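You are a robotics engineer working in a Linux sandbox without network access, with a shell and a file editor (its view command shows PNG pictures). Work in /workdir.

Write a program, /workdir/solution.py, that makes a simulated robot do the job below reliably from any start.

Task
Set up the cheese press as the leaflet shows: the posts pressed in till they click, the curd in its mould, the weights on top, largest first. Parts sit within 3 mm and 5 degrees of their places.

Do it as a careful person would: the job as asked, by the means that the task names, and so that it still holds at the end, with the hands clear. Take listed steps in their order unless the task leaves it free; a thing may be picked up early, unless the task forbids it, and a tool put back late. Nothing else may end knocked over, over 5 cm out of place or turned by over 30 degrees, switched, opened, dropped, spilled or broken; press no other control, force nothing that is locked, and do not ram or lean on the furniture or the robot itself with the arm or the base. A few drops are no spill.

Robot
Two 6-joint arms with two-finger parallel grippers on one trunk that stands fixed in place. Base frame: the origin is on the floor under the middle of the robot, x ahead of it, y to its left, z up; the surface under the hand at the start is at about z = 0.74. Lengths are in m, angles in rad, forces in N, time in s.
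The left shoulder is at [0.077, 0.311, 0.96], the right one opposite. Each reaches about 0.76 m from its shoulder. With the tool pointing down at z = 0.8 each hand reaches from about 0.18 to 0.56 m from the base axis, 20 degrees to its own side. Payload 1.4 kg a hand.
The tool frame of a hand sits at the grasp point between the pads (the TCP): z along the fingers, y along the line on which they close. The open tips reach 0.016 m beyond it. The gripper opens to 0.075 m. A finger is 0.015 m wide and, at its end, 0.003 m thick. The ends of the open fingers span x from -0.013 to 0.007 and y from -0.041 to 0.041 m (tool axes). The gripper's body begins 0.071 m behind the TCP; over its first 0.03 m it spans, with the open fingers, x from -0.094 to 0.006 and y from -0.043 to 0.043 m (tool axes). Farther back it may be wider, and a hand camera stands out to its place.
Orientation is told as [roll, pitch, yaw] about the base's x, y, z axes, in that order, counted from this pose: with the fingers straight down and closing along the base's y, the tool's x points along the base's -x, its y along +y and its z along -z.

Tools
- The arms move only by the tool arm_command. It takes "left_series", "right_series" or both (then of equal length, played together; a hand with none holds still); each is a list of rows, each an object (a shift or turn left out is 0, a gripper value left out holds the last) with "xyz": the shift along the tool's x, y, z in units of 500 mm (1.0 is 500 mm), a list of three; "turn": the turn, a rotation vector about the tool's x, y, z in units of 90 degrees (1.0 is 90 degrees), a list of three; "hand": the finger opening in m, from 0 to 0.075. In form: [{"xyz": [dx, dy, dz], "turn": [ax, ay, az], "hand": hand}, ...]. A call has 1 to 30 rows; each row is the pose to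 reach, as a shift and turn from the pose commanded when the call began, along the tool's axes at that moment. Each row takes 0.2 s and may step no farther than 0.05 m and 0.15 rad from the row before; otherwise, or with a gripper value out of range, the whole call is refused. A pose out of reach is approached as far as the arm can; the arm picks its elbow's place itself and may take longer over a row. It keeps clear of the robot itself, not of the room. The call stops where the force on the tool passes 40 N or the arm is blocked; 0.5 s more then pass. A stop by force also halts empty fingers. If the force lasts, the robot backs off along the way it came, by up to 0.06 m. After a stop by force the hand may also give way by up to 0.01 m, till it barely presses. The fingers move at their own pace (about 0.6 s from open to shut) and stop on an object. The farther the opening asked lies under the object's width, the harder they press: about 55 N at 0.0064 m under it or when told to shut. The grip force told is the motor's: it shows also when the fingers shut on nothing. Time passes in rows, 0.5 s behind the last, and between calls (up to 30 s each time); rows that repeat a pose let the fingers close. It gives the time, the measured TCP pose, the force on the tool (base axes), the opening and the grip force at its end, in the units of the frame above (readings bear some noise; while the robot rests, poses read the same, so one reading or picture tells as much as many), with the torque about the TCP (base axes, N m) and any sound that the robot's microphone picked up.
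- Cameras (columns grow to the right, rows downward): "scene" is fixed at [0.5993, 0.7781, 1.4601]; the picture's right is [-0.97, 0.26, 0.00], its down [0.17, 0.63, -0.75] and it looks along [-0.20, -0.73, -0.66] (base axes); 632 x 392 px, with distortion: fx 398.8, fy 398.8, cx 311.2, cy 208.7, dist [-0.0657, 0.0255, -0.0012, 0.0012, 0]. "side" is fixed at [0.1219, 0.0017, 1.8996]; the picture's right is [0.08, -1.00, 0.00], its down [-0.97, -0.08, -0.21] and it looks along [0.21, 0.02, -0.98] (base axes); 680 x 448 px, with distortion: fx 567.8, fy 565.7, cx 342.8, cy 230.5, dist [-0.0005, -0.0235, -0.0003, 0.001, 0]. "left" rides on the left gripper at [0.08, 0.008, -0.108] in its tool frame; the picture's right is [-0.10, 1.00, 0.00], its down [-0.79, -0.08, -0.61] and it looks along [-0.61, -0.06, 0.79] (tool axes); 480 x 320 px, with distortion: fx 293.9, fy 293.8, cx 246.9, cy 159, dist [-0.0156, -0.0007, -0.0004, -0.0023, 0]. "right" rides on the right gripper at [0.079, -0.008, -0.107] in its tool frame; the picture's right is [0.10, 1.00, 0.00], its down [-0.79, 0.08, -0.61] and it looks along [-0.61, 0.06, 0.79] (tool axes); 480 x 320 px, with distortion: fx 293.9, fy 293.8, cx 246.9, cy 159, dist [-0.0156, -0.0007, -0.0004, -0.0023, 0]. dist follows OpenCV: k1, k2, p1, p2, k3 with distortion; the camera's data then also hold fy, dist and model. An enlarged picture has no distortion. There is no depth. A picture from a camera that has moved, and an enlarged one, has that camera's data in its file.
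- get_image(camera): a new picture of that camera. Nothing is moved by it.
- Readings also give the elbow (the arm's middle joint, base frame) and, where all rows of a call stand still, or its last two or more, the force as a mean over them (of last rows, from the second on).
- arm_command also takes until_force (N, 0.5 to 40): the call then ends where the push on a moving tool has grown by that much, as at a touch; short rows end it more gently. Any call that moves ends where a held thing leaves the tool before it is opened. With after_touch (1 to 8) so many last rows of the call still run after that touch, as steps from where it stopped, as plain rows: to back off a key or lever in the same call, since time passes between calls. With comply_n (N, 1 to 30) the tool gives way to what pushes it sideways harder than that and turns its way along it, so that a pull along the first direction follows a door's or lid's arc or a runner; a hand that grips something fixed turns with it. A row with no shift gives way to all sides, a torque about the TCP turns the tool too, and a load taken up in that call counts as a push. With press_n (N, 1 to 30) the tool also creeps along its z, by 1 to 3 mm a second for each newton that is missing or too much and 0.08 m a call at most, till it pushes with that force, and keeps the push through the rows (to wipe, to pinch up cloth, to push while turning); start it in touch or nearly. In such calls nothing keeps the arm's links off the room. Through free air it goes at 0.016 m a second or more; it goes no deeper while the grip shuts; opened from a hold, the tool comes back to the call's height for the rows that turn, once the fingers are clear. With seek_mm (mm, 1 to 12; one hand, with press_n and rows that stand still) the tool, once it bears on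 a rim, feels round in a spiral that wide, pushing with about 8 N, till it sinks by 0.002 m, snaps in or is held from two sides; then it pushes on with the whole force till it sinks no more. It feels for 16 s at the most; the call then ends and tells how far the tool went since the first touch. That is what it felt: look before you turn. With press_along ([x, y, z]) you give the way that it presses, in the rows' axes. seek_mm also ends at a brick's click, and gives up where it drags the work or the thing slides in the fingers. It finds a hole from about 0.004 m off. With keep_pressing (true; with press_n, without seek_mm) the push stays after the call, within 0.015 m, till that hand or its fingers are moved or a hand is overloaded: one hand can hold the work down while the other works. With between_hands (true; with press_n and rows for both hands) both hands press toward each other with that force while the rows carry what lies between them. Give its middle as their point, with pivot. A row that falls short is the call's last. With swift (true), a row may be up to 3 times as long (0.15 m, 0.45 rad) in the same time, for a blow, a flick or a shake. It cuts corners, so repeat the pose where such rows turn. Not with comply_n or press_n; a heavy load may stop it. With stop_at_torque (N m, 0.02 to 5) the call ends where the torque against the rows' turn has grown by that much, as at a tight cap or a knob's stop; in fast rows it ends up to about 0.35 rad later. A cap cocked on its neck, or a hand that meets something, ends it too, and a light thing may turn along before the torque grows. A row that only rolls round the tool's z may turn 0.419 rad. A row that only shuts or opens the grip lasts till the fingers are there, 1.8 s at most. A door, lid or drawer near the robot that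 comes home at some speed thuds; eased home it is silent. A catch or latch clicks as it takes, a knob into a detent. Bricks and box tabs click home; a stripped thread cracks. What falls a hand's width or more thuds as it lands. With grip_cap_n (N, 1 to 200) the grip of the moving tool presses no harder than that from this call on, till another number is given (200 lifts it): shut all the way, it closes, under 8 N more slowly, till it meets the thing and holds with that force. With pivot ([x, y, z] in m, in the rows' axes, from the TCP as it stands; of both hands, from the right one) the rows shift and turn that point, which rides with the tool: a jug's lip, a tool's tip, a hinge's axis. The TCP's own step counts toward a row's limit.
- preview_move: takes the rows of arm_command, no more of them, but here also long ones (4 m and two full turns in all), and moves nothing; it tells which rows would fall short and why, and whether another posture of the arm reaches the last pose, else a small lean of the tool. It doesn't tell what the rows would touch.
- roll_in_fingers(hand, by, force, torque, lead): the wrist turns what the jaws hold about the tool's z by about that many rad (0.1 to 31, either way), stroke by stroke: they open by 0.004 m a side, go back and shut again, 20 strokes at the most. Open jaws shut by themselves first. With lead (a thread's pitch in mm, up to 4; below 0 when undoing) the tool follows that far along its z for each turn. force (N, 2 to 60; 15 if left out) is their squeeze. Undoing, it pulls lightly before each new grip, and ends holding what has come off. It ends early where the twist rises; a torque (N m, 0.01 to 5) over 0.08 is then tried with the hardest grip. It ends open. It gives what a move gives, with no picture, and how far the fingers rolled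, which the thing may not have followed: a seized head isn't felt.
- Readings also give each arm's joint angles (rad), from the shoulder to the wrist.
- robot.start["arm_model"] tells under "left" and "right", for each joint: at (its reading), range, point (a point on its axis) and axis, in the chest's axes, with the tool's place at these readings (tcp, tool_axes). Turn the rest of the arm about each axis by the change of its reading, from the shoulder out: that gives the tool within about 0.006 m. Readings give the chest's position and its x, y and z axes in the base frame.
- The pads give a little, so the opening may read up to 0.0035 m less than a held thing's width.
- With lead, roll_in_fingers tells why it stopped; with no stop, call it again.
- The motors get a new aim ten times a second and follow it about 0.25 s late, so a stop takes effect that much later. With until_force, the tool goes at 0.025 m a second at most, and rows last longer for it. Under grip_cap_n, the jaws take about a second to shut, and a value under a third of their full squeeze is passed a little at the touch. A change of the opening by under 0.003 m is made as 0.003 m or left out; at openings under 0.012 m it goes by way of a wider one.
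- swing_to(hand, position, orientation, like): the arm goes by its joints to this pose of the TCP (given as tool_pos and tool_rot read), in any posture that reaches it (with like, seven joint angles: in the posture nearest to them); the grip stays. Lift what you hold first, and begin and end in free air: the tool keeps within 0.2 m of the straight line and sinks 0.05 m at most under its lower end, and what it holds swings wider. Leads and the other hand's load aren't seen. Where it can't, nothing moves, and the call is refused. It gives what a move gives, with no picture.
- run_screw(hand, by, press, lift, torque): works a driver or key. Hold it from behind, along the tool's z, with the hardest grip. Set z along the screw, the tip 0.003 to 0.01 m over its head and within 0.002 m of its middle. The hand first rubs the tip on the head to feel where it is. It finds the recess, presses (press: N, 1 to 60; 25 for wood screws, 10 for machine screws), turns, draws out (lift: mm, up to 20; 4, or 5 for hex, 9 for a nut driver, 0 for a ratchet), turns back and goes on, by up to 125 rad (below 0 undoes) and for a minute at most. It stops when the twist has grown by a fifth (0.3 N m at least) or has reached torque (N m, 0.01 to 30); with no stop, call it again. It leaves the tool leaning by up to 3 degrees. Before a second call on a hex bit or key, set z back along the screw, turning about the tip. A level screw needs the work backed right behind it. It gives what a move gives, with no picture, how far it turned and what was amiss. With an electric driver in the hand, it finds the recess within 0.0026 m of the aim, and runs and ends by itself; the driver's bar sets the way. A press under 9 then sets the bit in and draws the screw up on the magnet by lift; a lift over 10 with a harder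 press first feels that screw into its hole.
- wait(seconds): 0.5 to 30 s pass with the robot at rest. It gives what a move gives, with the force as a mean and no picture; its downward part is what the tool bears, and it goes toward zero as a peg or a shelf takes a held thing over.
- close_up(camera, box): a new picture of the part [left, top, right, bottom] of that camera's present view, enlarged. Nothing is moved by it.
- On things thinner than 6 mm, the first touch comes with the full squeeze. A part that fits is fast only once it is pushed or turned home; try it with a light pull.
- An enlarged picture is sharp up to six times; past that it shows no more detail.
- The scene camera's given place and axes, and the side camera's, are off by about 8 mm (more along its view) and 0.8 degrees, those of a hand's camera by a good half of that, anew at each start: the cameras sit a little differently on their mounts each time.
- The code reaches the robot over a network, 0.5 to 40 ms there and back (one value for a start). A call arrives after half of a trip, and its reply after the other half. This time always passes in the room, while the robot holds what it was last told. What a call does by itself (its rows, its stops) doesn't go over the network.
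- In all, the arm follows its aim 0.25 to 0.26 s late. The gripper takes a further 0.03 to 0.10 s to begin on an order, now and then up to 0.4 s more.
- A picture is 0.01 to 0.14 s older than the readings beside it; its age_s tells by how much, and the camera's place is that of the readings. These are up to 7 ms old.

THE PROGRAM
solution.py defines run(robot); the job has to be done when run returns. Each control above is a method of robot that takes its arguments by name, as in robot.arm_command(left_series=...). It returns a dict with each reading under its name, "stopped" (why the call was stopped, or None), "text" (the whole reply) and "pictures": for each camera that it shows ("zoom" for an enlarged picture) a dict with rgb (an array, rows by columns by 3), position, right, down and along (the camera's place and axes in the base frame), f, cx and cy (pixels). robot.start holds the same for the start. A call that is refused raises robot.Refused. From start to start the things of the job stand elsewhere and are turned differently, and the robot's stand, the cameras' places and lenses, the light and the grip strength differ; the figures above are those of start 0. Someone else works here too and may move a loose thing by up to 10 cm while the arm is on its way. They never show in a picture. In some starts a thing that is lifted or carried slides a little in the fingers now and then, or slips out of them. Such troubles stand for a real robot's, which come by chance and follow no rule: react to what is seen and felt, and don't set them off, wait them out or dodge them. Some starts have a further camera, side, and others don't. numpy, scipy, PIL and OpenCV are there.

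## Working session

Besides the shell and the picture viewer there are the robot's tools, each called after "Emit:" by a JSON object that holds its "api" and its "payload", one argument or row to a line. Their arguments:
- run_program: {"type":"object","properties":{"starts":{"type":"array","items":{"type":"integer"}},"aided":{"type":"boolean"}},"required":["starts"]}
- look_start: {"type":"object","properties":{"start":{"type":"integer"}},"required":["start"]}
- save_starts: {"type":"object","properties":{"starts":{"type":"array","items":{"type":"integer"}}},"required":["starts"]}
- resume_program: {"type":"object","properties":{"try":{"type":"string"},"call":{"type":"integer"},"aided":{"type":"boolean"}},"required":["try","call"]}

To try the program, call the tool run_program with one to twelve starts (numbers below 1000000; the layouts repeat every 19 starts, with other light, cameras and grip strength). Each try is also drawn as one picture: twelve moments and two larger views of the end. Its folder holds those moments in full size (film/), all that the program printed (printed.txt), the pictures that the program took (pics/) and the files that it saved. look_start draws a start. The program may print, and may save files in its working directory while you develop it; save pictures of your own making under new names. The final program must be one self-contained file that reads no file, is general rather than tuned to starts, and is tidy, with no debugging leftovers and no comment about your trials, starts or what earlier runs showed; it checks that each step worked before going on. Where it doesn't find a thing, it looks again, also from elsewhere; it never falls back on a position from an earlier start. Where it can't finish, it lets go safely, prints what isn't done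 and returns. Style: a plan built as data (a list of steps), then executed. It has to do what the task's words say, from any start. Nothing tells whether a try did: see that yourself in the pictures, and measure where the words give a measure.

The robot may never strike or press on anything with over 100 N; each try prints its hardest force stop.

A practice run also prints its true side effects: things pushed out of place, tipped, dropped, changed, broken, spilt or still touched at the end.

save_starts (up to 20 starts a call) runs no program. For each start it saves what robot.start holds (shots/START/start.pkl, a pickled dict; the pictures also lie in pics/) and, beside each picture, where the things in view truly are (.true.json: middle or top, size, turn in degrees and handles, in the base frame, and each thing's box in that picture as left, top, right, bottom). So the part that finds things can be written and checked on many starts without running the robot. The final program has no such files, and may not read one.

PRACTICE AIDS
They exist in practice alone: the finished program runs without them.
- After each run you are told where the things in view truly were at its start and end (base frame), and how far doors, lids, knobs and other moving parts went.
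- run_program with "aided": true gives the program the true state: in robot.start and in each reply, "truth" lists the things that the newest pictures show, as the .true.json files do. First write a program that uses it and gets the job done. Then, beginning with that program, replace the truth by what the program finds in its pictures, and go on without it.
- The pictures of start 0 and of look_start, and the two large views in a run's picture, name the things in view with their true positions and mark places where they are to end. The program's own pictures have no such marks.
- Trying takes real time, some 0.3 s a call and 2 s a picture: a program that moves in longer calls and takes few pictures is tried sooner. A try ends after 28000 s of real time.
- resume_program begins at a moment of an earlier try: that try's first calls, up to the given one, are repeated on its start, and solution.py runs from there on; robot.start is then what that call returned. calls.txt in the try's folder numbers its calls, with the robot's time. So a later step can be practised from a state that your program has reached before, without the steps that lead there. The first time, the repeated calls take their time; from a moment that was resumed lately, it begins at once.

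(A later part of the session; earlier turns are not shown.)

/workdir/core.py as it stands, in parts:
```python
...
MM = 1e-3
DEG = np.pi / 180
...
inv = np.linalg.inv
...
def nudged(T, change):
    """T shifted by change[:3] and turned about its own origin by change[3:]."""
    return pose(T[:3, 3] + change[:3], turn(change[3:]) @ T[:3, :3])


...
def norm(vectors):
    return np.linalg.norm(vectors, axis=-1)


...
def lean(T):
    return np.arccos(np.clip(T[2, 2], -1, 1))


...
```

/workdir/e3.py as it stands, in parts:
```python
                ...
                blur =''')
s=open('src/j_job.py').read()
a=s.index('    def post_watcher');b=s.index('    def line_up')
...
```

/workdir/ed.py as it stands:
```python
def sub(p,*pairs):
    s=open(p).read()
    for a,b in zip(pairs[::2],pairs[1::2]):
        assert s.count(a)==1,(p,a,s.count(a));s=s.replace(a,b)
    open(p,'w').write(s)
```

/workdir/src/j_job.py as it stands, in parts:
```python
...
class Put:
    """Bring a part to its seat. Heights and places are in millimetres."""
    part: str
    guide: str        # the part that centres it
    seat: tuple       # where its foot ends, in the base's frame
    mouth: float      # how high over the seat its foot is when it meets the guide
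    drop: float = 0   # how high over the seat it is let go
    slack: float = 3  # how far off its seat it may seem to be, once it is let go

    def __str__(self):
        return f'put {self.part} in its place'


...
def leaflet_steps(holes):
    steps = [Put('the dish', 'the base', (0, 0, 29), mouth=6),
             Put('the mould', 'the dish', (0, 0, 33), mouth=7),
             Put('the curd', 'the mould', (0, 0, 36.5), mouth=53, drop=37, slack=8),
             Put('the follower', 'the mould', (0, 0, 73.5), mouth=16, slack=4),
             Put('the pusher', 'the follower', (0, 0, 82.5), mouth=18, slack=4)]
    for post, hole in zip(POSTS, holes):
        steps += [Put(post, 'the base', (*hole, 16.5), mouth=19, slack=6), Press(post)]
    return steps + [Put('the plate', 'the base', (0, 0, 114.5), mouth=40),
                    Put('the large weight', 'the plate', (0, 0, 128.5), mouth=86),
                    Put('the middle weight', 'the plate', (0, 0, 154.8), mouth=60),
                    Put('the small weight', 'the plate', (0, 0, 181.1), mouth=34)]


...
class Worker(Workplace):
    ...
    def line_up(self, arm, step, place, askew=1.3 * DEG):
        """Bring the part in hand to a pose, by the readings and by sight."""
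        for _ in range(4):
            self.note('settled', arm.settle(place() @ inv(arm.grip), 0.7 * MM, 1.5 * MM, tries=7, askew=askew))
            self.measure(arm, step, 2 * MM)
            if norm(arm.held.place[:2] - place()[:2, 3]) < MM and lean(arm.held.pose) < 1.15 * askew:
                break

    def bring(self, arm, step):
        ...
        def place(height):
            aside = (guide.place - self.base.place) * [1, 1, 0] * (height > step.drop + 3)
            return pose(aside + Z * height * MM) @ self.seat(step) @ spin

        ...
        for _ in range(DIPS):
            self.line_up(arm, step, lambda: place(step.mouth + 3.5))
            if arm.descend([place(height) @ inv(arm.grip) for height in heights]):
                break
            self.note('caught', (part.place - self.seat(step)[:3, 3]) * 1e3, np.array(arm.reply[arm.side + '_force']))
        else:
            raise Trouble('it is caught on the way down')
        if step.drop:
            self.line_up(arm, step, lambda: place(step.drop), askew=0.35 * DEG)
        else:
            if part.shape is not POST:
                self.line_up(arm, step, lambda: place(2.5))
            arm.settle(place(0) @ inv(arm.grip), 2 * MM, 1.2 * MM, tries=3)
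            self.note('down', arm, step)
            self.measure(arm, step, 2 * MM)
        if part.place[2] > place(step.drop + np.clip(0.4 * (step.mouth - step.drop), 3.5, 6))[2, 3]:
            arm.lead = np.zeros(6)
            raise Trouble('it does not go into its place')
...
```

```bash
cd /workdir; cat src/i_plan.py src/c_parts.py; cat build.py devlog.py
```

```text
# ---------------------------------------------------------------- room to move

FLOOR = Thing(box((-200, 1200), (-1000, 1000), (700, BOARD / MM)), np.eye(4))
MAST = (-0.075, 0)
FAR = 0.06
LEVERS = np.array([1, 1, 1, 0.12, 0.12, 0.12])  # from a shift and a turn to the way that the hand sweeps


def clearance(centres, radii, obstacles):
    """For each set of balls: how near it comes to the obstacles, up to FAR."""
    gaps = np.full(centres.shape[:-1], FAR)
    radii = np.broadcast_to(radii, gaps.shape)
    for thing in obstacles:
        close = norm(centres - thing.middle) - radii < thing.shape.size + FAR
        if close.any():
            distances = thing.shape.distance(apply(inv(thing.pose), centres[close]))
            gaps[close] = np.minimum(gaps[close], distances - radii[close])
    return gaps.min(-1)


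def limbs(arm, tools):
    """Coarse balls round the upper arm, the forearm, the wrist and the hand: their centres and radii."""
    chain = forward(arm.axis, arm.joints_for(tools))[1]
    shares = np.linspace(0, 1, 6)[:, None]
    links = [chain[..., [i], :] * (1 - shares) + chain[..., [i + 1], :] * shares for i in (0, 1)]
    hand = np.array([(-44, 0, -166, 45), (-44, 0, -100, 65), (-25, 0, -35, 55), (80, 0, -114, 30)]) * MM
    return np.concatenate(links + [apply(tools, hand[:, :3])], -2), np.r_[[0.055] * 6, [0.045] * 6, hand[:, 3]]


def elbow_room(arm, tools, other=None, other_tool=None):
    """For each pose: how near the hand comes to its own upper arm, and the arm to the mast and the other arm."""
    centres, radii = limbs(arm, tools)
    parts = apply(tools, np.array([(86, 0, -114), (0, 0, 0), (-20, 0, -86)]) * MM)
    room = (norm(parts[..., None, :] - centres[..., None, :6, :]) - 0.075).min((-1, -2))
    room = np.minimum(room, (norm(centres[..., :2] - MAST) - radii - 0.05).min(-1))
    if other:
        theirs, their_radii = limbs(other, other.tool if other_tool is None else other_tool)
        between = norm(centres[..., None, :] - theirs) - radii[:, None] - their_radii
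        room = np.minimum(room, between.min((-1, -2)) - 0.012)
    return room


def hand_room(tools, opening, obstacles, touched=()):
    """For each pose: the room round the hand. The fingertips may come close to the things that are touched."""
    balls = hand_balls(round(opening / MM))
    centres, closer = apply(tools, balls[:, :3]), np.interp(balls[:, 2], (-0.075, -0.03), (0, 9 * MM))
    return np.minimum(clearance(centres, balls[:, 3], obstacles), clearance(centres, balls[:, 3] - closer, touched))


def load_room(arm, tools, obstacles):
    """For each pose: the room round an arm's hand as it is now, and round what it holds."""
    obstacles = [thing for thing in obstacles if thing is not arm.held]
    room = hand_room(tools, arm.opening, obstacles)
    if arm.held:
        room = np.minimum(room, clearance(apply(tools @ arm.grip, arm.held.shape.skin), 0, obstacles))
    return room


def above(arm, T, level):
    """A pose raised to a level, and drawn toward the shoulder as far as the arm needs."""
    inward = np.r_[arm.axis[:2] - T[:2, 3], 0] / norm(arm.axis[:2] - T[:2, 3])
    tools = pose(np.outer(np.arange(0, 0.15, 0.01), inward)) @ raised(T, max(level - T[2, 3], 0))
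    return tools[(arm.leeway(tools) > 0.03).argmax()]


def path_to(arm, goal, obstacles, other, wanted=0.03):
    """The poses to go through so that the arm and what it holds come to a goal with room to spare, if any."""
    def room(tools):
        free = np.minimum(load_room(arm, tools, obstacles), elbow_room(arm, tools, other) + 0.01)
        return np.where(arm.leeway(tools) > -0.01, free, -1)

    def shortfall(route):
        stops = [start] + route
        tools = np.vstack([arm.between(a, b, np.linspace(0, 1, 3 + int(norm(gap(a, b) * LEVERS) / 0.02)))
                           for a, b in zip(stops, stops[1:])])
        needed = np.min([own + 0.15 * norm(tools[:, :3, 3] - T[:3, 3]) for T, own in zip((start, goal), ends)], axis=0)
        return (np.minimum(needed - 2 * MM, wanted) - room(tools)).max()

    def routes():
        yield [goal]
        levels = np.arange(min(start[2, 3], goal[2, 3]) + 0.03, 1.12, 0.03)
        for level in levels:
            yield [above(arm, T, level) for T in (start, goal) if T[2, 3] < level] + [goal]
        for level, share, radius in itertools.product(levels[::2], (0.5, 0.25, 0.75), (0.3, 0.22, 0.38)):
            bearing = arm.bearing(start[:3, 3]) * (1 - share) + arm.bearing(goal[:3, 3]) * share
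            via = arm.station(radius, arm.outward * bearing / DEG, 0, 15, level)
            yield [above(arm, start, level), via, above(arm, goal, level), goal]

    if arm.leeway(goal) < 0:
        return None
    start = arm.tool
    ends = room(np.array([start, goal]))
    best = np.inf, None
    for route in routes():
        best = min(best, (shortfall(route), route), key=by_score)
        if best[0] <= 0:
            break
    return best[1] if best[0] < 0.6 * wanted else None


def vantages(arm, target, distance, heading, tilt, obstacles, other, other_tool=None):
    """Free poses from which a camera has a target in view, those nearest to the one asked for first."""
    farther, turned, tilted = (grid.ravel() for grid in np.meshgrid(
        np.arange(-0.06, 0.15, 0.02), np.arange(-90, 91, 15) * DEG, np.arange(-30, 36, 5) * DEG))
    tools = arm.viewpoint(target, distance + farther, heading + turned, tilt + tilted)
    tools = tools[np.argsort(np.hypot(farther / 0.03, np.hypot(turned / (25 * DEG), tilted / (10 * DEG))))]
    tools = tools[arm.leeway(tools) > 0.06]
    if len(tools):
        tools = tools[(hand_room(tools, OPEN, obstacles) > 0.035) & (elbow_room(arm, tools) > 0.025)
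                      & (elbow_room(arm, tools, other, other_tool) > 0.025)]
    return tools


def in_view(arm, tools, points, blocks):
    """For each pose: the share of some points that the blocks do not hide from the hand's camera."""
    blocks, every = [(thing, 2 * MM) for thing in blocks], np.ones(len(points), bool)
    return np.array([unhidden(points, apply(tool, arm.mount[:3, 3]), blocks, every).mean() for tool in tools])


# ---------------------------------------------------------------- grasps

@dataclass
class Hold:
    """How a part is taken, in millimetres: the point at a depth along the tool's z lies at one of the heights
    on the part and at one of the offsets from its axis."""
    width: float
    opening: float
    force: float
    depth: float
    heights: tuple
    offsets: tuple = (0,)
    weight: float = 0     # in newtons, where it makes the arm sag
    uneven: bool = False  # its outline does not tell how it is tilted

    @property
    def release(self):
        return min(self.width + 12, 75)

    @property
    def play(self):
        """How far the part may be from where it is thought to be in the fingers."""
        return spread((2, 0.7, 2), 0.03 if self.uneven else (1.5, 2, 1.5))

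    def tools(self, tilts):
        """The tool's poses in the part's frame."""
        choices = list(itertools.product(tilts, self.heights, self.offsets))
        axes = pointing(0.0, np.array([tilt for tilt, _, _ in choices]))
        anchors = np.array([(0, offset, height) for _, height, offset in choices])
        return pose((anchors - self.depth * axes[..., 2]) * MM, axes)


HOLDS = {DISH: Hold(2.5, 17, 30, 10, (17,), (-46.2, 46.2)), MOULD: Hold(59, 75, 14, 2, (44,)),
         CURD: Hold(50, 68, 1.5, 9, (29,), uneven=True),
         FOLLOWER: Hold(16, 32, 25, 9, (20,)), PUSHER: Hold(40, 58, 25, 7, (24,)),
         POST: Hold(14, 32, 200, 0, (80, 68, 95, 110)), PLATE: Hold(14, 36, 200, 0, (60, 75), weight=3.2),
         LARGE: Hold(58, 75, 200, 6, (18,), weight=4.3), MIDDLE: Hold(50, 70, 200, 6, (18,), weight=3.3),
         SMALL: Hold(42, 62, 200, 6, (18,), weight=2.3)}
SPINS = pose(axes=about(Z, np.arange(48) * np.pi / 24))


def rate(arm, frame, tools, rises, opening, obstacles, touched):
    """How good it is, up to 1, to hold a part at a frame by each of the tool's poses under each spin,
    and to move up from there by each of the rises."""
    poses = np.array([raised(frame, rise) @ SPINS @ tools[:, None] for rise in rises])
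    obstacles = [thing for thing in obstacles if thing not in touched]
    scores = np.minimum(arm.leeway(poses).min(0) / 0.2, 1)
    for level in poses:
        kept = scores > 0
        if kept.any():
            room = np.minimum(hand_room(level[kept], opening, obstacles, touched), elbow_room(arm, level[kept]))
            scores[kept] = np.minimum(scores[kept], room / 0.012)
    return scores - 0.04 * np.abs(arm.joints_for(poses[0])[..., 4:]).sum(-1)


@dataclass
class Site:
    """Where a part is to be let go, from how high it comes down there, and what it is set on or in."""
    pose: np.ndarray
    rise: float
    hosts: list
    aligned: bool = False  # it fits only as the pose is turned, or half a turn from that
    watched = True         # the hand's camera should have the part's foot in view

    def rate(self, arm, part, tools, obstacles):
        """The scores of the tool's poses under each spin."""
        others = [thing for thing in obstacles if thing is not part]
        touched = [thing for thing in self.hosts if thing is not part] + [Thing(part.shape, self.pose)]
        return rate(arm, self.pose, tools, (0, self.rise), HOLDS[part.shape].release * MM, others, touched)

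    def outlook(self, arm, part, tools, obstacles):
        """The best score here that each of the tool's poses allows, for each spin at which the part is taken."""
        scores = self.rate(arm, part, tools, obstacles)
        if self.aligned:
            return np.maximum(scores, np.roll(scores, len(SPINS) // 2, axis=1))
        return scores.max(1, keepdims=True)


@dataclass
class Shove:
    """A push straight down on a part where it stands among its hosts."""
    force: float
    hosts: list
    watched = False

    def outlook(self, arm, part, tools, obstacles):
        """How freely the joints can be led for the push. The robot keeps even its commands clear of its body."""
        joints = arm.joints_for(part.pose @ SPINS @ tools[:, None])
        led = joints + give(joints, self.force)
        room = hand_room(forward(arm.axis, led)[0], HOLDS[part.shape].width * MM, [PLATFORM])
        return np.minimum(0.5 + np.minimum(leeway(led) / 0.3, room / 0.03), 1) - 0.3 * norm(led - joints)


@dataclass
class Grasp:
    score: float
    arm: Arm
    tool: np.ndarray  # in the part's frame


def plan_grasp(arm, part, site, obstacles):
    """The best way for an arm to take a part and to set it on a site, or to shove it."""
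    hold = HOLDS[part.shape]
    tools = hold.tools(np.arange(-50, 71, 5) * DEG)
    taking = rate(arm, part.pose, tools, (0, 0.025, 0.055), hold.opening * MM, obstacles, {FLOOR, part, *site.hosts})
    setting = site.outlook(arm, part, tools, obstacles)
    awkward = 0.15 * np.abs(np.arcsin(tools[:, 0, 2]) - 12 * DEG) + 3 * np.maximum(tools[:, 2, 3] - 0.08, 0)
    foot = inv(tools @ arm.mount)[:, :3, 3]
    awkward += np.maximum(-foot[:, 1] / foot[:, 2] - 0.45, 0) * site.watched
    scores = np.minimum(taking, setting) + 0.1 * (taking + setting - 2) - awkward[:, None]
    choice, spin = np.unravel_index(scores.argmax(), scores.shape)
    return Grasp(scores.max(), arm, SPINS[spin] @ tools[choice])


def plan_spin(arm, site, obstacles):
    """The best spin, on a site, of the part that an arm holds. Being in reach counts most."""
    tool = inv(arm.grip)
    scores = site.rate(arm, arm.held, tool[None], obstacles)[0] + 10 * (arm.leeway(site.pose @ SPINS @ tool) > 0.03)
    choices = (0, len(SPINS) // 2) if site.aligned else range(len(SPINS))
    return SPINS[max(choices, key=scores.__getitem__)]


# ---------------------------------------------------------------- the press and the hand

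def bored(radius, height, bore):
    """A ring with chamfered edges."""
    return Lathe([(bore, 2), (10, 0), (radius - 0.8, 0), (radius, 0.8), (radius, height - 0.8),
                  (radius - 0.8, height), (10, height), (bore, height - 2), (bore, 2)], creases=(5, 7))


TABLE, BOARD = 0.74, 0.749
HOLES = [(x, y) for x in (-82, 82) for y in (-52, 52)]
RACK_HOLES = [(0, y) for y in (-90, -30, 30, 90)]

BASE = Slab(210, 150, 35, [(0, 0, 49)] + [(x, y, 6.7) for x, y in HOLES])
DISH = Lathe([(0, 0), (46.5, 0), (47.5, 1), (47.5, 22), (45, 22), (45, 4), (34.5, 4), (34.5, 10), (32.4, 10),
              (30.25, 4), (0, 4)], creases=(3, 4, 7, 8))
MOULD = Lathe([(0, 0), (29.5, 0), (29.5, 56), (27.9, 56), (27.9, 2), (0, 2)], creases=(2, 3))
CURD = Lathe([(0, 0), (22.5, 0), (24.5, 4), (25, 12), (25, 25), (24.5, 33), (22.5, 37), (0, 37)], creases=(6,))
FOLLOWER = Lathe([(0, 0), (25.5, 0), (25.5, 8), (8, 8), (8, 23), (6, 27), (0, 27)], creases=(2, 5))
PUSHER = bored(20, 32, 8.7)
POST = Lathe([(0, 0), (5, 0), (6.3, 3), (6.3, 24.9), (7, 25), (7, 127), (5.8, 134), (3.5, 139), (0, 139)],
             creases=(4, 7))
PEG = Lathe([(0, 0), (7, 0), (7, 78), (4.5, 86), (0, 86)], creases=(3,))
PLATE = Group((Slab(200, 140, 14, [(x, y, 8.5) for x, y in HOLES]), (0, 0, 0)), (PEG, (0, 0, 14)))
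LARGE, MIDDLE, SMALL = (bored(radius, 26.3, 7.9) for radius in (29, 25, 21))
RACK = Slab(30, 220, 22)

# Colours as a picture's tones give them: green, log(red / green), log(blue / green); and how far each may be off.
BLACK = (135, 0, 0), (35, 0.05, 0.05)
COLOURS = {DISH: ((138, -0.23, 0.2), (40, 0.12, 0.08)), MOULD: ((192, 0, -0.025), (50, 0.05, 0.05)),
           CURD: ((235, 0.025, -0.135), (40, 0.05, 0.05)), FOLLOWER: ((245, 0, -0.01), (35, 0.05, 0.05)),
           PUSHER: ((138, 0.125, -0.11), (30, 0.05, 0.06)), LARGE: BLACK, MIDDLE: BLACK, SMALL: BLACK}

PLATFORM = Thing(box((-100, 170), (-435, 435), (790, 855)), np.eye(4))


def leaflet_behind(x):
    """The room that the leaflet may take up, leaning back behind the things that reach out to x."""
    near = x / MM + 45
    side = (near, 740), (near + 135, 1010), (near + 400, 1010), (near + 400, 740)
    return Thing(Convex([(x, y, z) for y in (-300, 300) for x, z in side]), np.eye(4))


# A finger's cross-sections in the tool frame: z, the x of its far edge, its thickness. Its near face is at x = 7.
FINGER = [(16, -7, 2.3), (6, -13, 3.6), (-5, -22, 5.6), (-15, -31, 7.9), (-25, -41, 12.1), (-35, -51, 16.3),
          (-46, -64, 20), (-56, -90, 23), (-68, -92, 23)]

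# The edges of the open fingers that their own camera sees against the room.
OPEN_FINGERS = Wire(*(line for side in (-1, 1) for line in (
    [(7, side * (37.5 + out), z) for z, out in ((12, 2.5), (8, 3.5), (2, 4.6), (-12, 7.1), (-19, 9.6), (-35, 16.3))],
    [(x, side * 37.5, z) for x, z in ((-6.4, 9), (-9.9, 5), (-14.6, 0), (-18.7, -6), (-27.7, -20))])))


@lru_cache(maxsize=None)
def hand_shape(opening_mm):
    pieces = [box((-94, 6), (-50, 50), (-101, -71)), box((-78, -10), (-32, 32), (-200, -101)),
              box((-10, 60), (-8, 8), (-124, -114))]
    for side, (first, last) in itertools.product((-1, 1), ((0, 3), (2, 6), (5, 9))):
        pieces.append(Convex([(x, side * (opening_mm / 2 + out), z) for z, far, thickness in FINGER[first:last]
                              for x, out in ((7, 0), (7, thickness), (far, 0), (far, thickness))]))
    return Group(*((piece, (0, 0, 0)) for piece in pieces))


@lru_cache(maxsize=None)
def hand_balls(opening_mm):
    """Balls (x, y, z, radius) that fill the fingers, the gripper's body, the wrist and, last, the camera."""
    balls = []
    for side, (z, far, thickness) in itertools.product((-1, 1), FINGER):
        radius = thickness / 2
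        for x in np.linspace(far + radius, 7 - radius, 2 + int((7 - far) / (thickness + 8))):
            balls.append((x, side * (opening_mm / 2 + radius), min(z, 16 - radius), radius))
    balls += [(x, y, -86, 15) for x in np.linspace(-79, -7, 5) for y in np.linspace(-36, 36, 5)]
    balls += [(-44, 0, z, 40) for z in (-125, -165)]
    balls += [(x, 0, -118, 10) for x in (5, 25, 45, 65)] + [(86, 0, -114, 22)]
    return np.array(balls) * MM


import glob,sys
parts=sorted(glob.glob('/workdir/src/[a-y]_*.py'))
text=''.join(open(p).read() for p in parts)
open('/workdir/core.py','w').write(text.rstrip()+'\n')
for extra in sys.argv[1:]: text+='\n\n'+open(extra).read()
open('/workdir/solution.py','w').write(text.rstrip()+'\n')
import pickle as _pickle, time as _time, traceback as _tb
_L = open('notes.txt', 'w')
def _say(*a): print(*a, file=_L, flush=True)
np.set_printoptions(precision=1, suppress=True, linewidth=200)
class Logged:
    def __init__(s, robot):
        s._r = robot; s.start = robot.start; s.Refused = robot.Refused; s.calls = []
    def __getattr__(s, name):
        f = getattr(s._r, name)
        def call(**kw):
            try: r = f(**kw)
            except s.Refused as e:
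                s.calls.append((name, kw, {'refused': str(e)})); raise
            d = dict(r)
            if d.get('pictures'): d['pictures'] = {k: {a: b for a, b in p.items() if a != 'rgb'} for k, p in d['pictures'].items()}
            s.calls.append((name, kw, d))
            odd = {k: v for k, v in d.items() if name != 'close_up' and v and not k.startswith(('left_', 'right_', 'chest', 'text', 'pictures', 'truth')) and k != 't' and 'joints allow' not in k and 'so far' not in k}
            if odd: _say('   #%d' % len(s.calls), {k: str(v)[:110] for k, v in odd.items() if not k.startswith('stopped in')})
            return r
        return call
_K = np.array([1e3] * 3 + [57.3] * 3)
def _note(self, kind, *a):
    n = '#%d' % len(self.arms[0].robot.calls)
    if kind == 'spot': _say(n, 'spot q %.2f' % a[0], (a[2].middle - a[1].middle) * 1e3, 'lean %.1f z %.1f' % (lean(a[2].pose) / DEG, a[2].place[2] * 1e3))
    elif kind == 'closed': _say(n, 'closed %.1f mm %.1f N' % (a[0].opening * 1e3, a[0].reply[a[0].side + '_finger_force']))
    elif kind == 'grasp': _say(n, 'grasp', a[0].arm.side, 'score %.2f tilt %.0f h %.0f' % (a[0].score, np.degrees(np.arcsin(a[0].tool[2, 0])) * -1, a[0].tool[2, 3] * 1e3))
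    elif kind == 'grip':
        g = gap(a[2], a[0].grip) * _K
        if norm(g) > 4 or a[1] < 0.7: _say(n, 'grip q %.2f' % a[1], g, 'open %.1f' % (a[0].opening * 1e3))
    elif kind == 'measure':
        arm, step, m, things, views, hand = a; part = things[0]
        _say(n, 'meas' if arm.held else 'insp', ' '.join('%d/%d' % tuple(m.count(t, [v])) for t in things[:3] for v in views), 'hand', (gap(hand.pose, arm.tool) * _K)[:3],
             'off', (part.place - self.seat(step)[:3, 3]) * 1e3, 'lean %.1f' % (lean(part.pose) / DEG))
    elif kind == 'settled': _say(n, 'settled', a[0][:3] * 1e3)
    elif kind == 'down': _say(n, kind, (apply(a[0].tool, a[0].grip[:3, 3]) - self.seat(a[1])[:3, 3]) * 1e3, 'F', np.array(a[0].reply[a[0].side + '_force']))
    elif kind == 'step': _say(n, '=====', type(a[0]).__name__, a[0].part)
    elif kind == 'learnt':
        _say(' '.join('%s %s/%.0f' % (k, (t.middle * 1e3).round().astype(int), lean(t.pose) / DEG) for k, t in self.things.items()))
    else: _say(n, kind, *[x for x in a if isinstance(x, (str, float, int, np.ndarray))])
Workplace.note = _note
_run = run
def run(robot):
    r = Logged(robot); t = _time.time(); c = _time.process_time()
    try: _run(r)
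    except Exception: print('CRASH', _tb.format_exc()[-200:]); _say(_tb.format_exc())
    finally:
        print('calls', len(r.calls), 'real', round(_time.time() - t), 'cpu', round(_time.process_time() - c))
        _pickle.dump({'start': r.start, 'calls': r.calls}, open('log.pkl', 'wb'))
```

```bash
cd /workdir; cat t38.py; OMP_NUM_THREADS=1 python t38.py 025 026 027 028 029 2>&1 | tail -70 | cut -c1-200
```

```text
import pickle,sys,glob,re,numpy as np
from core import *
np.set_printoptions(precision=1,suppress=True,linewidth=220,floatmode='fixed',sign=' ')
first=True
for run in sorted(sum([glob.glob('runs/'+p+'_*') for p in sys.argv[1:]],[])):
    try: d=pickle.load(open(run+'/log.pkl','rb'))
    except Exception: continue
    C=d['calls'];get=lambda i,k:next((t for j in range(i-1,-1,-1) for t in C[j][2].get('truth') or [] if k in t['name']),None)
    for blk in re.split(r'(?m)^(?=#\d+ =====)',open(run+'/notes.txt').read())[1:]:
        if not blk.split('\n')[0].endswith('curd'): continue
        m=re.findall(r'#(\d+) insp',blk);pre=re.findall(r'#(\d+) meas',blk)
        if not m or not pre: continue
        i=int(m[-1]);j=int(pre[-1]);a,b=get(j,'curd'),get(i,'curd');mo=get(i,'mould')
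        if first: print(a,mo);first=False
        r0=[c[2] for c in C[:j] if 'left_tool_rot' in c[2]][-1];r1=C[j][2];c=lambda t:np.array(t['centre'])*1e3
        print(run[5:].replace('start',''),'kick',(c(b)-c(a)),'in mould',(c(b)-c(mo))[:2],'tilt',a['tilt'],b['tilt'],'yaw',a['yaw'],b['yaw']-a['yaw'],'size',np.array(a['size'])*1e3,'grip %.1f %.1f'%(r0['left_finger_force'],r0['left_gripper_width']*1e3),'hand moved',(np.array(r1['left_tool_pos'])-r0['left_tool_pos'])*1e3)
{'name': 'round of curd', 'centre': [0.356, -0.037, 0.829], 'size': [0.05, 0.05, 0.037], 'yaw': -54.0, 'tilt': 1, 'foot_top_z': [0.81, 0.848]} {'name': 'cheese mould', 'centre': [0.355, -0.037, 0.801]
025_114 kick [  0.0  -2.0 -34.0] in mould [ 1.0 -2.0] tilt 1 0 yaw -54.0 0.0 size [ 50.0  50.0  37.0] grip 1.5 49.1 hand moved [-0.2 -0.2  0.0]
025_115 kick [  4.0   1.0 -33.0] in mould [ 1.0  0.0] tilt 1 0 yaw -156.0 0.0 size [ 50.0  50.0  37.0] grip 1.9 49.0 hand moved [ 0.1  0.0  0.1]
025_117 kick [  1.0   1.0 -33.0] in mould [ 1.0  1.0] tilt 0 0 yaw 45.0 0.0 size [ 50.0  50.0  37.0] grip 4.8 48.4 hand moved [ 0.5 -0.2  0.9]
025_120 kick [  1.0  -3.0 -33.0] in mould [ 1.0  0.0] tilt 1 0 yaw -156.0 0.0 size [ 50.0  50.0  37.0] grip 0.9 49.0 hand moved [ 0.7 -0.4  0.1]
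025_121 kick [  1.0  -1.0 -33.0] in mould [ 0.0 -1.0] tilt 0 0 yaw 14.0 0.0 size [ 50.0  50.0  37.0] grip 5.6 48.7 hand moved [ 0.1 -0.7  0.1]
025_123 kick [  3.0   1.0 -33.0] in mould [ 1.0  1.0] tilt 1 0 yaw -174.0 0.0 size [ 50.0  50.0  37.0] grip 5.9 48.1 hand moved [ 0.0  0.1  0.0]
025_124 kick [  2.0  -1.0 -33.0] in mould [ 2.0  0.0] tilt 1 0 yaw -121.0 0.0 size [ 50.0  50.0  37.0] grip 5.5 48.6 hand moved [-0.2  0.0  0.0]
025_125 kick [  0.0   0.0 -33.0] in mould [ 1.0  0.0] tilt 0 0 yaw 48.0 0.0 size [ 50.0  50.0  37.0] grip 4.6 48.2 hand moved [ 0.1  0.0  0.1]
025_129 kick [  0.0   3.0 -33.0] in mould [-1.0  1.0] tilt 1 0 yaw 124.0 0.0 size [ 50.0  50.0  37.0] grip 5.8 48.5 hand moved [ 0.4  0.4  0.2]
025_130 kick [  1.0   1.0 -33.0] in mould [ 1.0  0.0] tilt 1 0 yaw 45.0 0.0 size [ 50.0  50.0  37.0] grip 6.1 48.2 hand moved [ 0.4  0.0  0.6]
025_131 kick [  2.0   1.0 -33.0] in mould [ 2.0  1.0] tilt 1 0 yaw 71.0 0.0 size [ 50.0  50.0  37.0] grip 6.2 48.3 hand moved [ 2.3 -2.6  3.6]
025_132 kick [  1.0  -1.0 -36.0] in mould [ 0.0 -1.0] tilt 1 0 yaw 12.0 1.0 size [ 50.0  50.0  37.0] grip 6.4 48.5 hand moved [-0.5 -0.2  1.8]
028_115 kick [  3.0  -1.0 -38.0] in mould [ 2.0  0.0] tilt 1 0 yaw -163.0 1.0 size [ 50.0  50.0  37.0] grip 2.1 48.7 hand moved [-0.1  0.0 -0.1]
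028_120 kick [  2.0  -1.0 -37.0] in mould [ 1.0 -1.0] tilt 1 0 yaw -149.0 0.0 size [ 50.0  50.0  37.0] grip 2.1 48.6 hand moved [ 2.4 -0.9  1.3]
028_123 kick [  0.0   0.0 -36.0] in mould [ 0.0  0.0] tilt 0 0 yaw -172.0 0.0 size [ 50.0  50.0  37.0] grip 2.4 48.5 hand moved [ 0.4 -0.3 -0.2]
028_134 kick [  1.0   0.0 -36.0] in mould [ 1.0  0.0] tilt 1 0 yaw -161.0 0.0 size [ 50.0  50.0  37.0] grip 1.8 48.6 hand moved [ 0.5  0.2  0.6]
028_135 kick [  0.0   0.0 -37.0] in mould [-1.0  0.0] tilt 1 0 yaw 2.0 0.0 size [ 50.0  50.0  37.0] grip 2.0 49.0 hand moved [ 0.0 -0.1  0.0]
028_137 kick [  2.0   2.0 -37.0] in mould [ 1.0  0.0] tilt 0 0 yaw 177.0 -1.0 size [ 50.0  50.0  37.0] grip 2.0 48.6 hand moved [ 0.5 -0.1  0.1]
028_138 kick [  2.0  -1.0 -36.0] in mould [ 1.0  0.0] tilt 1 0 yaw -53.0 3.0 size [ 50.0  50.0  37.0] grip 2.4 49.0 hand moved [ 0.4  0.0  0.9]
028_139 kick [  2.0   0.0 -36.0] in mould [ 0.0  0.0] tilt 0 0 yaw -164.0 0.0 size [ 50.0  50.0  37.0] grip 1.8 48.6 hand moved [ 1.0 -0.7  0.6]
028_141 kick [  1.0  -4.0 -36.0] in mould [ 0.0 -1.0] tilt 0 0 yaw -17.0 1.0 size [ 50.0  50.0  37.0] grip 2.2 48.8 hand moved [ 0.2  0.0  2.1]
028_145 kick [  0.0   1.0 -36.0] in mould [ 0.0  1.0] tilt 1 0 yaw 129.0 0.0 size [ 50.0  50.0  37.0] grip 1.3 48.9 hand moved [ 0.1  0.0  0.1]
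028_146 kick [  0.0   0.0 -38.0] in mould [-1.0  1.0] tilt 1 0 yaw 125.0 0.0 size [ 50.0  50.0  37.0] grip 2.4 48.7 hand moved [ 0.1  0.3 -0.2]
028_147 kick [  1.0   0.0 -37.0] in mould [ 0.0  0.0] tilt 1 0 yaw -55.0 0.0 size [ 50.0  50.0  37.0] grip 3.2 48.6 hand moved [ 0.2  0.1  0.2]
029_153 kick [  3.0   1.0 -37.0] in mould [ 1.0  0.0] tilt 1 0 yaw -163.0 0.0 size [ 50.0  50.0  37.0] grip 2.6 48.6 hand moved [-0.2 -0.3  0.1]
029_155 kick [  1.0   1.0 -37.0] in mould [ 2.0  1.0] tilt 0 0 yaw 57.0 0.0 size [ 50.0  50.0  37.0] grip 2.3 48.6 hand moved [ 0.0  0.0 -0.2]
029_157 kick [  2.0  -2.0 -36.0] in mould [ 2.0  1.0] tilt 1 0 yaw -51.0 0.0 size [ 50.0  50.0  37.0] grip 1.4 48.9 hand moved [ 0.8 -0.7  1.4]
029_158 kick [  1.0   0.0 -36.0] in mould [ 0.0  0.0] tilt 1 0 yaw -158.0 0.0 size [ 50.0  50.0  37.0] grip 2.7 48.8 hand moved [ 1.1 -1.0  1.9]
029_160 kick [  1.0   0.0 -35.0] in mould [ 0.0  0.0] tilt 0 0 yaw -37.0 0.0 size [ 50.0  50.0  37.0] grip 1.7 48.5 hand moved [ 0.7 -0.9  0.8]
029_162 kick [  3.0   1.0 -35.0] in mould [ 1.0  1.0] tilt 1 0 yaw -120.0 0.0 size [ 50.0  50.0  37.0] grip 1.9 49.0 hand moved [ 2.0 -1.2  1.1]
029_163 kick [  1.0   0.0 -36.0] in mould [ 2.0  0.0] tilt 1 0 yaw 47.0 1.0 size [ 50.0  50.0  37.0] grip 2.0 48.7 hand moved [-0.5  0.7 -0.4]
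029_167 kick [  3.0   3.0 -35.0] in mould [ 1.0  2.0] tilt 1 0 yaw 130.0 0.0 size [ 50.0  50.0  37.0] grip 2.4 48.6 hand moved [ 1.8 -1.2  2.2]
029_168 kick [  0.0   0.0 -37.0] in mould [ 0.0  0.0] tilt 0 0 yaw 46.0 0.0 size [ 50.0  50.0  37.0] grip 2.2 48.5 hand moved [ 0.1  0.0  0.3]
029_170 kick [  2.0  -1.0 -38.0] in mould [ 1.0 -1.0] tilt 1 0 yaw 12.0 0.0 size [ 50.0  50.0  37.0] grip 2.7 48.9 hand moved [ 0.7 -1.0  0.1]
029_172 kick [  3.0   0.0 -38.0] in mould [ 1.0  0.0] tilt 1 0 yaw -161.0 -1.0 size [ 50.0  50.0  37.0] grip 2.6 48.8 hand moved [ 0.2  0.0  0.1]
029_177 kick [  3.0  -1.0 -36.0] in mould [ 1.0  0.0] tilt 1 0 yaw -156.0 -1.0 size [ 50.0  50.0  37.0] grip 1.5 49.2 hand moved [ 1.4 -1.0  0.7]
```

```bash
cd /workdir; cp -r src old/src_030; cat > /tmp/e1.py <<'EOF'
from ed import sub
sub('src/j_job.py',
"""    drop: float = 0   # how high over the seat it is let go
""",
"""    drop: float = 0   # how high over the seat it is let go
    tip: float = 0    # by how many degrees it is then tipped away from the robot, so that it falls straight
""",
"mouth=53, drop=37, slack=8)", "mouth=53, drop=37, tip=0.5, slack=8)",
"""            if norm(arm.held.place[:2] - place()[:2, 3]) < MM and lean(arm.held.pose) < 1.15 * askew:
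""",
"""            left = inv(place()) @ arm.held.pose
            if norm(left[:2, 3]) < MM and lean(left) < 1.15 * askew:
""",
"""            self.line_up(arm, step, lambda: place(step.drop), askew=0.35 * DEG)
""",
"""            tipped = np.r_[0, 0, 0, step.tip * DEG * Y]
            self.line_up(arm, step, lambda: nudged(place(step.drop), tipped), askew=0.35 * DEG)
""")
EOF
PYTHONPATH=. python /tmp/e1.py; python build.py devlog.py; time OMP_NUM_THREADS=1 python fake.py '[0,6,8]' 2>&1 | tail -12 | cut -c1-200
```

```text
0 ['Pr0.9/10', 'Pl0.9/20', 'Pr1.0/10', 'Pl0.9/10'] calls 387 t 28
6 ['the curd staged [400. 280. 750.]', 'Pr0.8/40', 'Pl0.8/35', 'Pr0.9/20', 'Pl0.9/15', 'the middle weight g0.3'] calls 440 t 21
8 ['the curd staged [400. 280. 750.]', 'Pr0.9/15', 'Pr0.9/10', 'Pl0.9/15', 'Pl0.9/10'] calls 433 t 26
real	0m48.123s
user	1m14.090s
sys	0m0.993s
```

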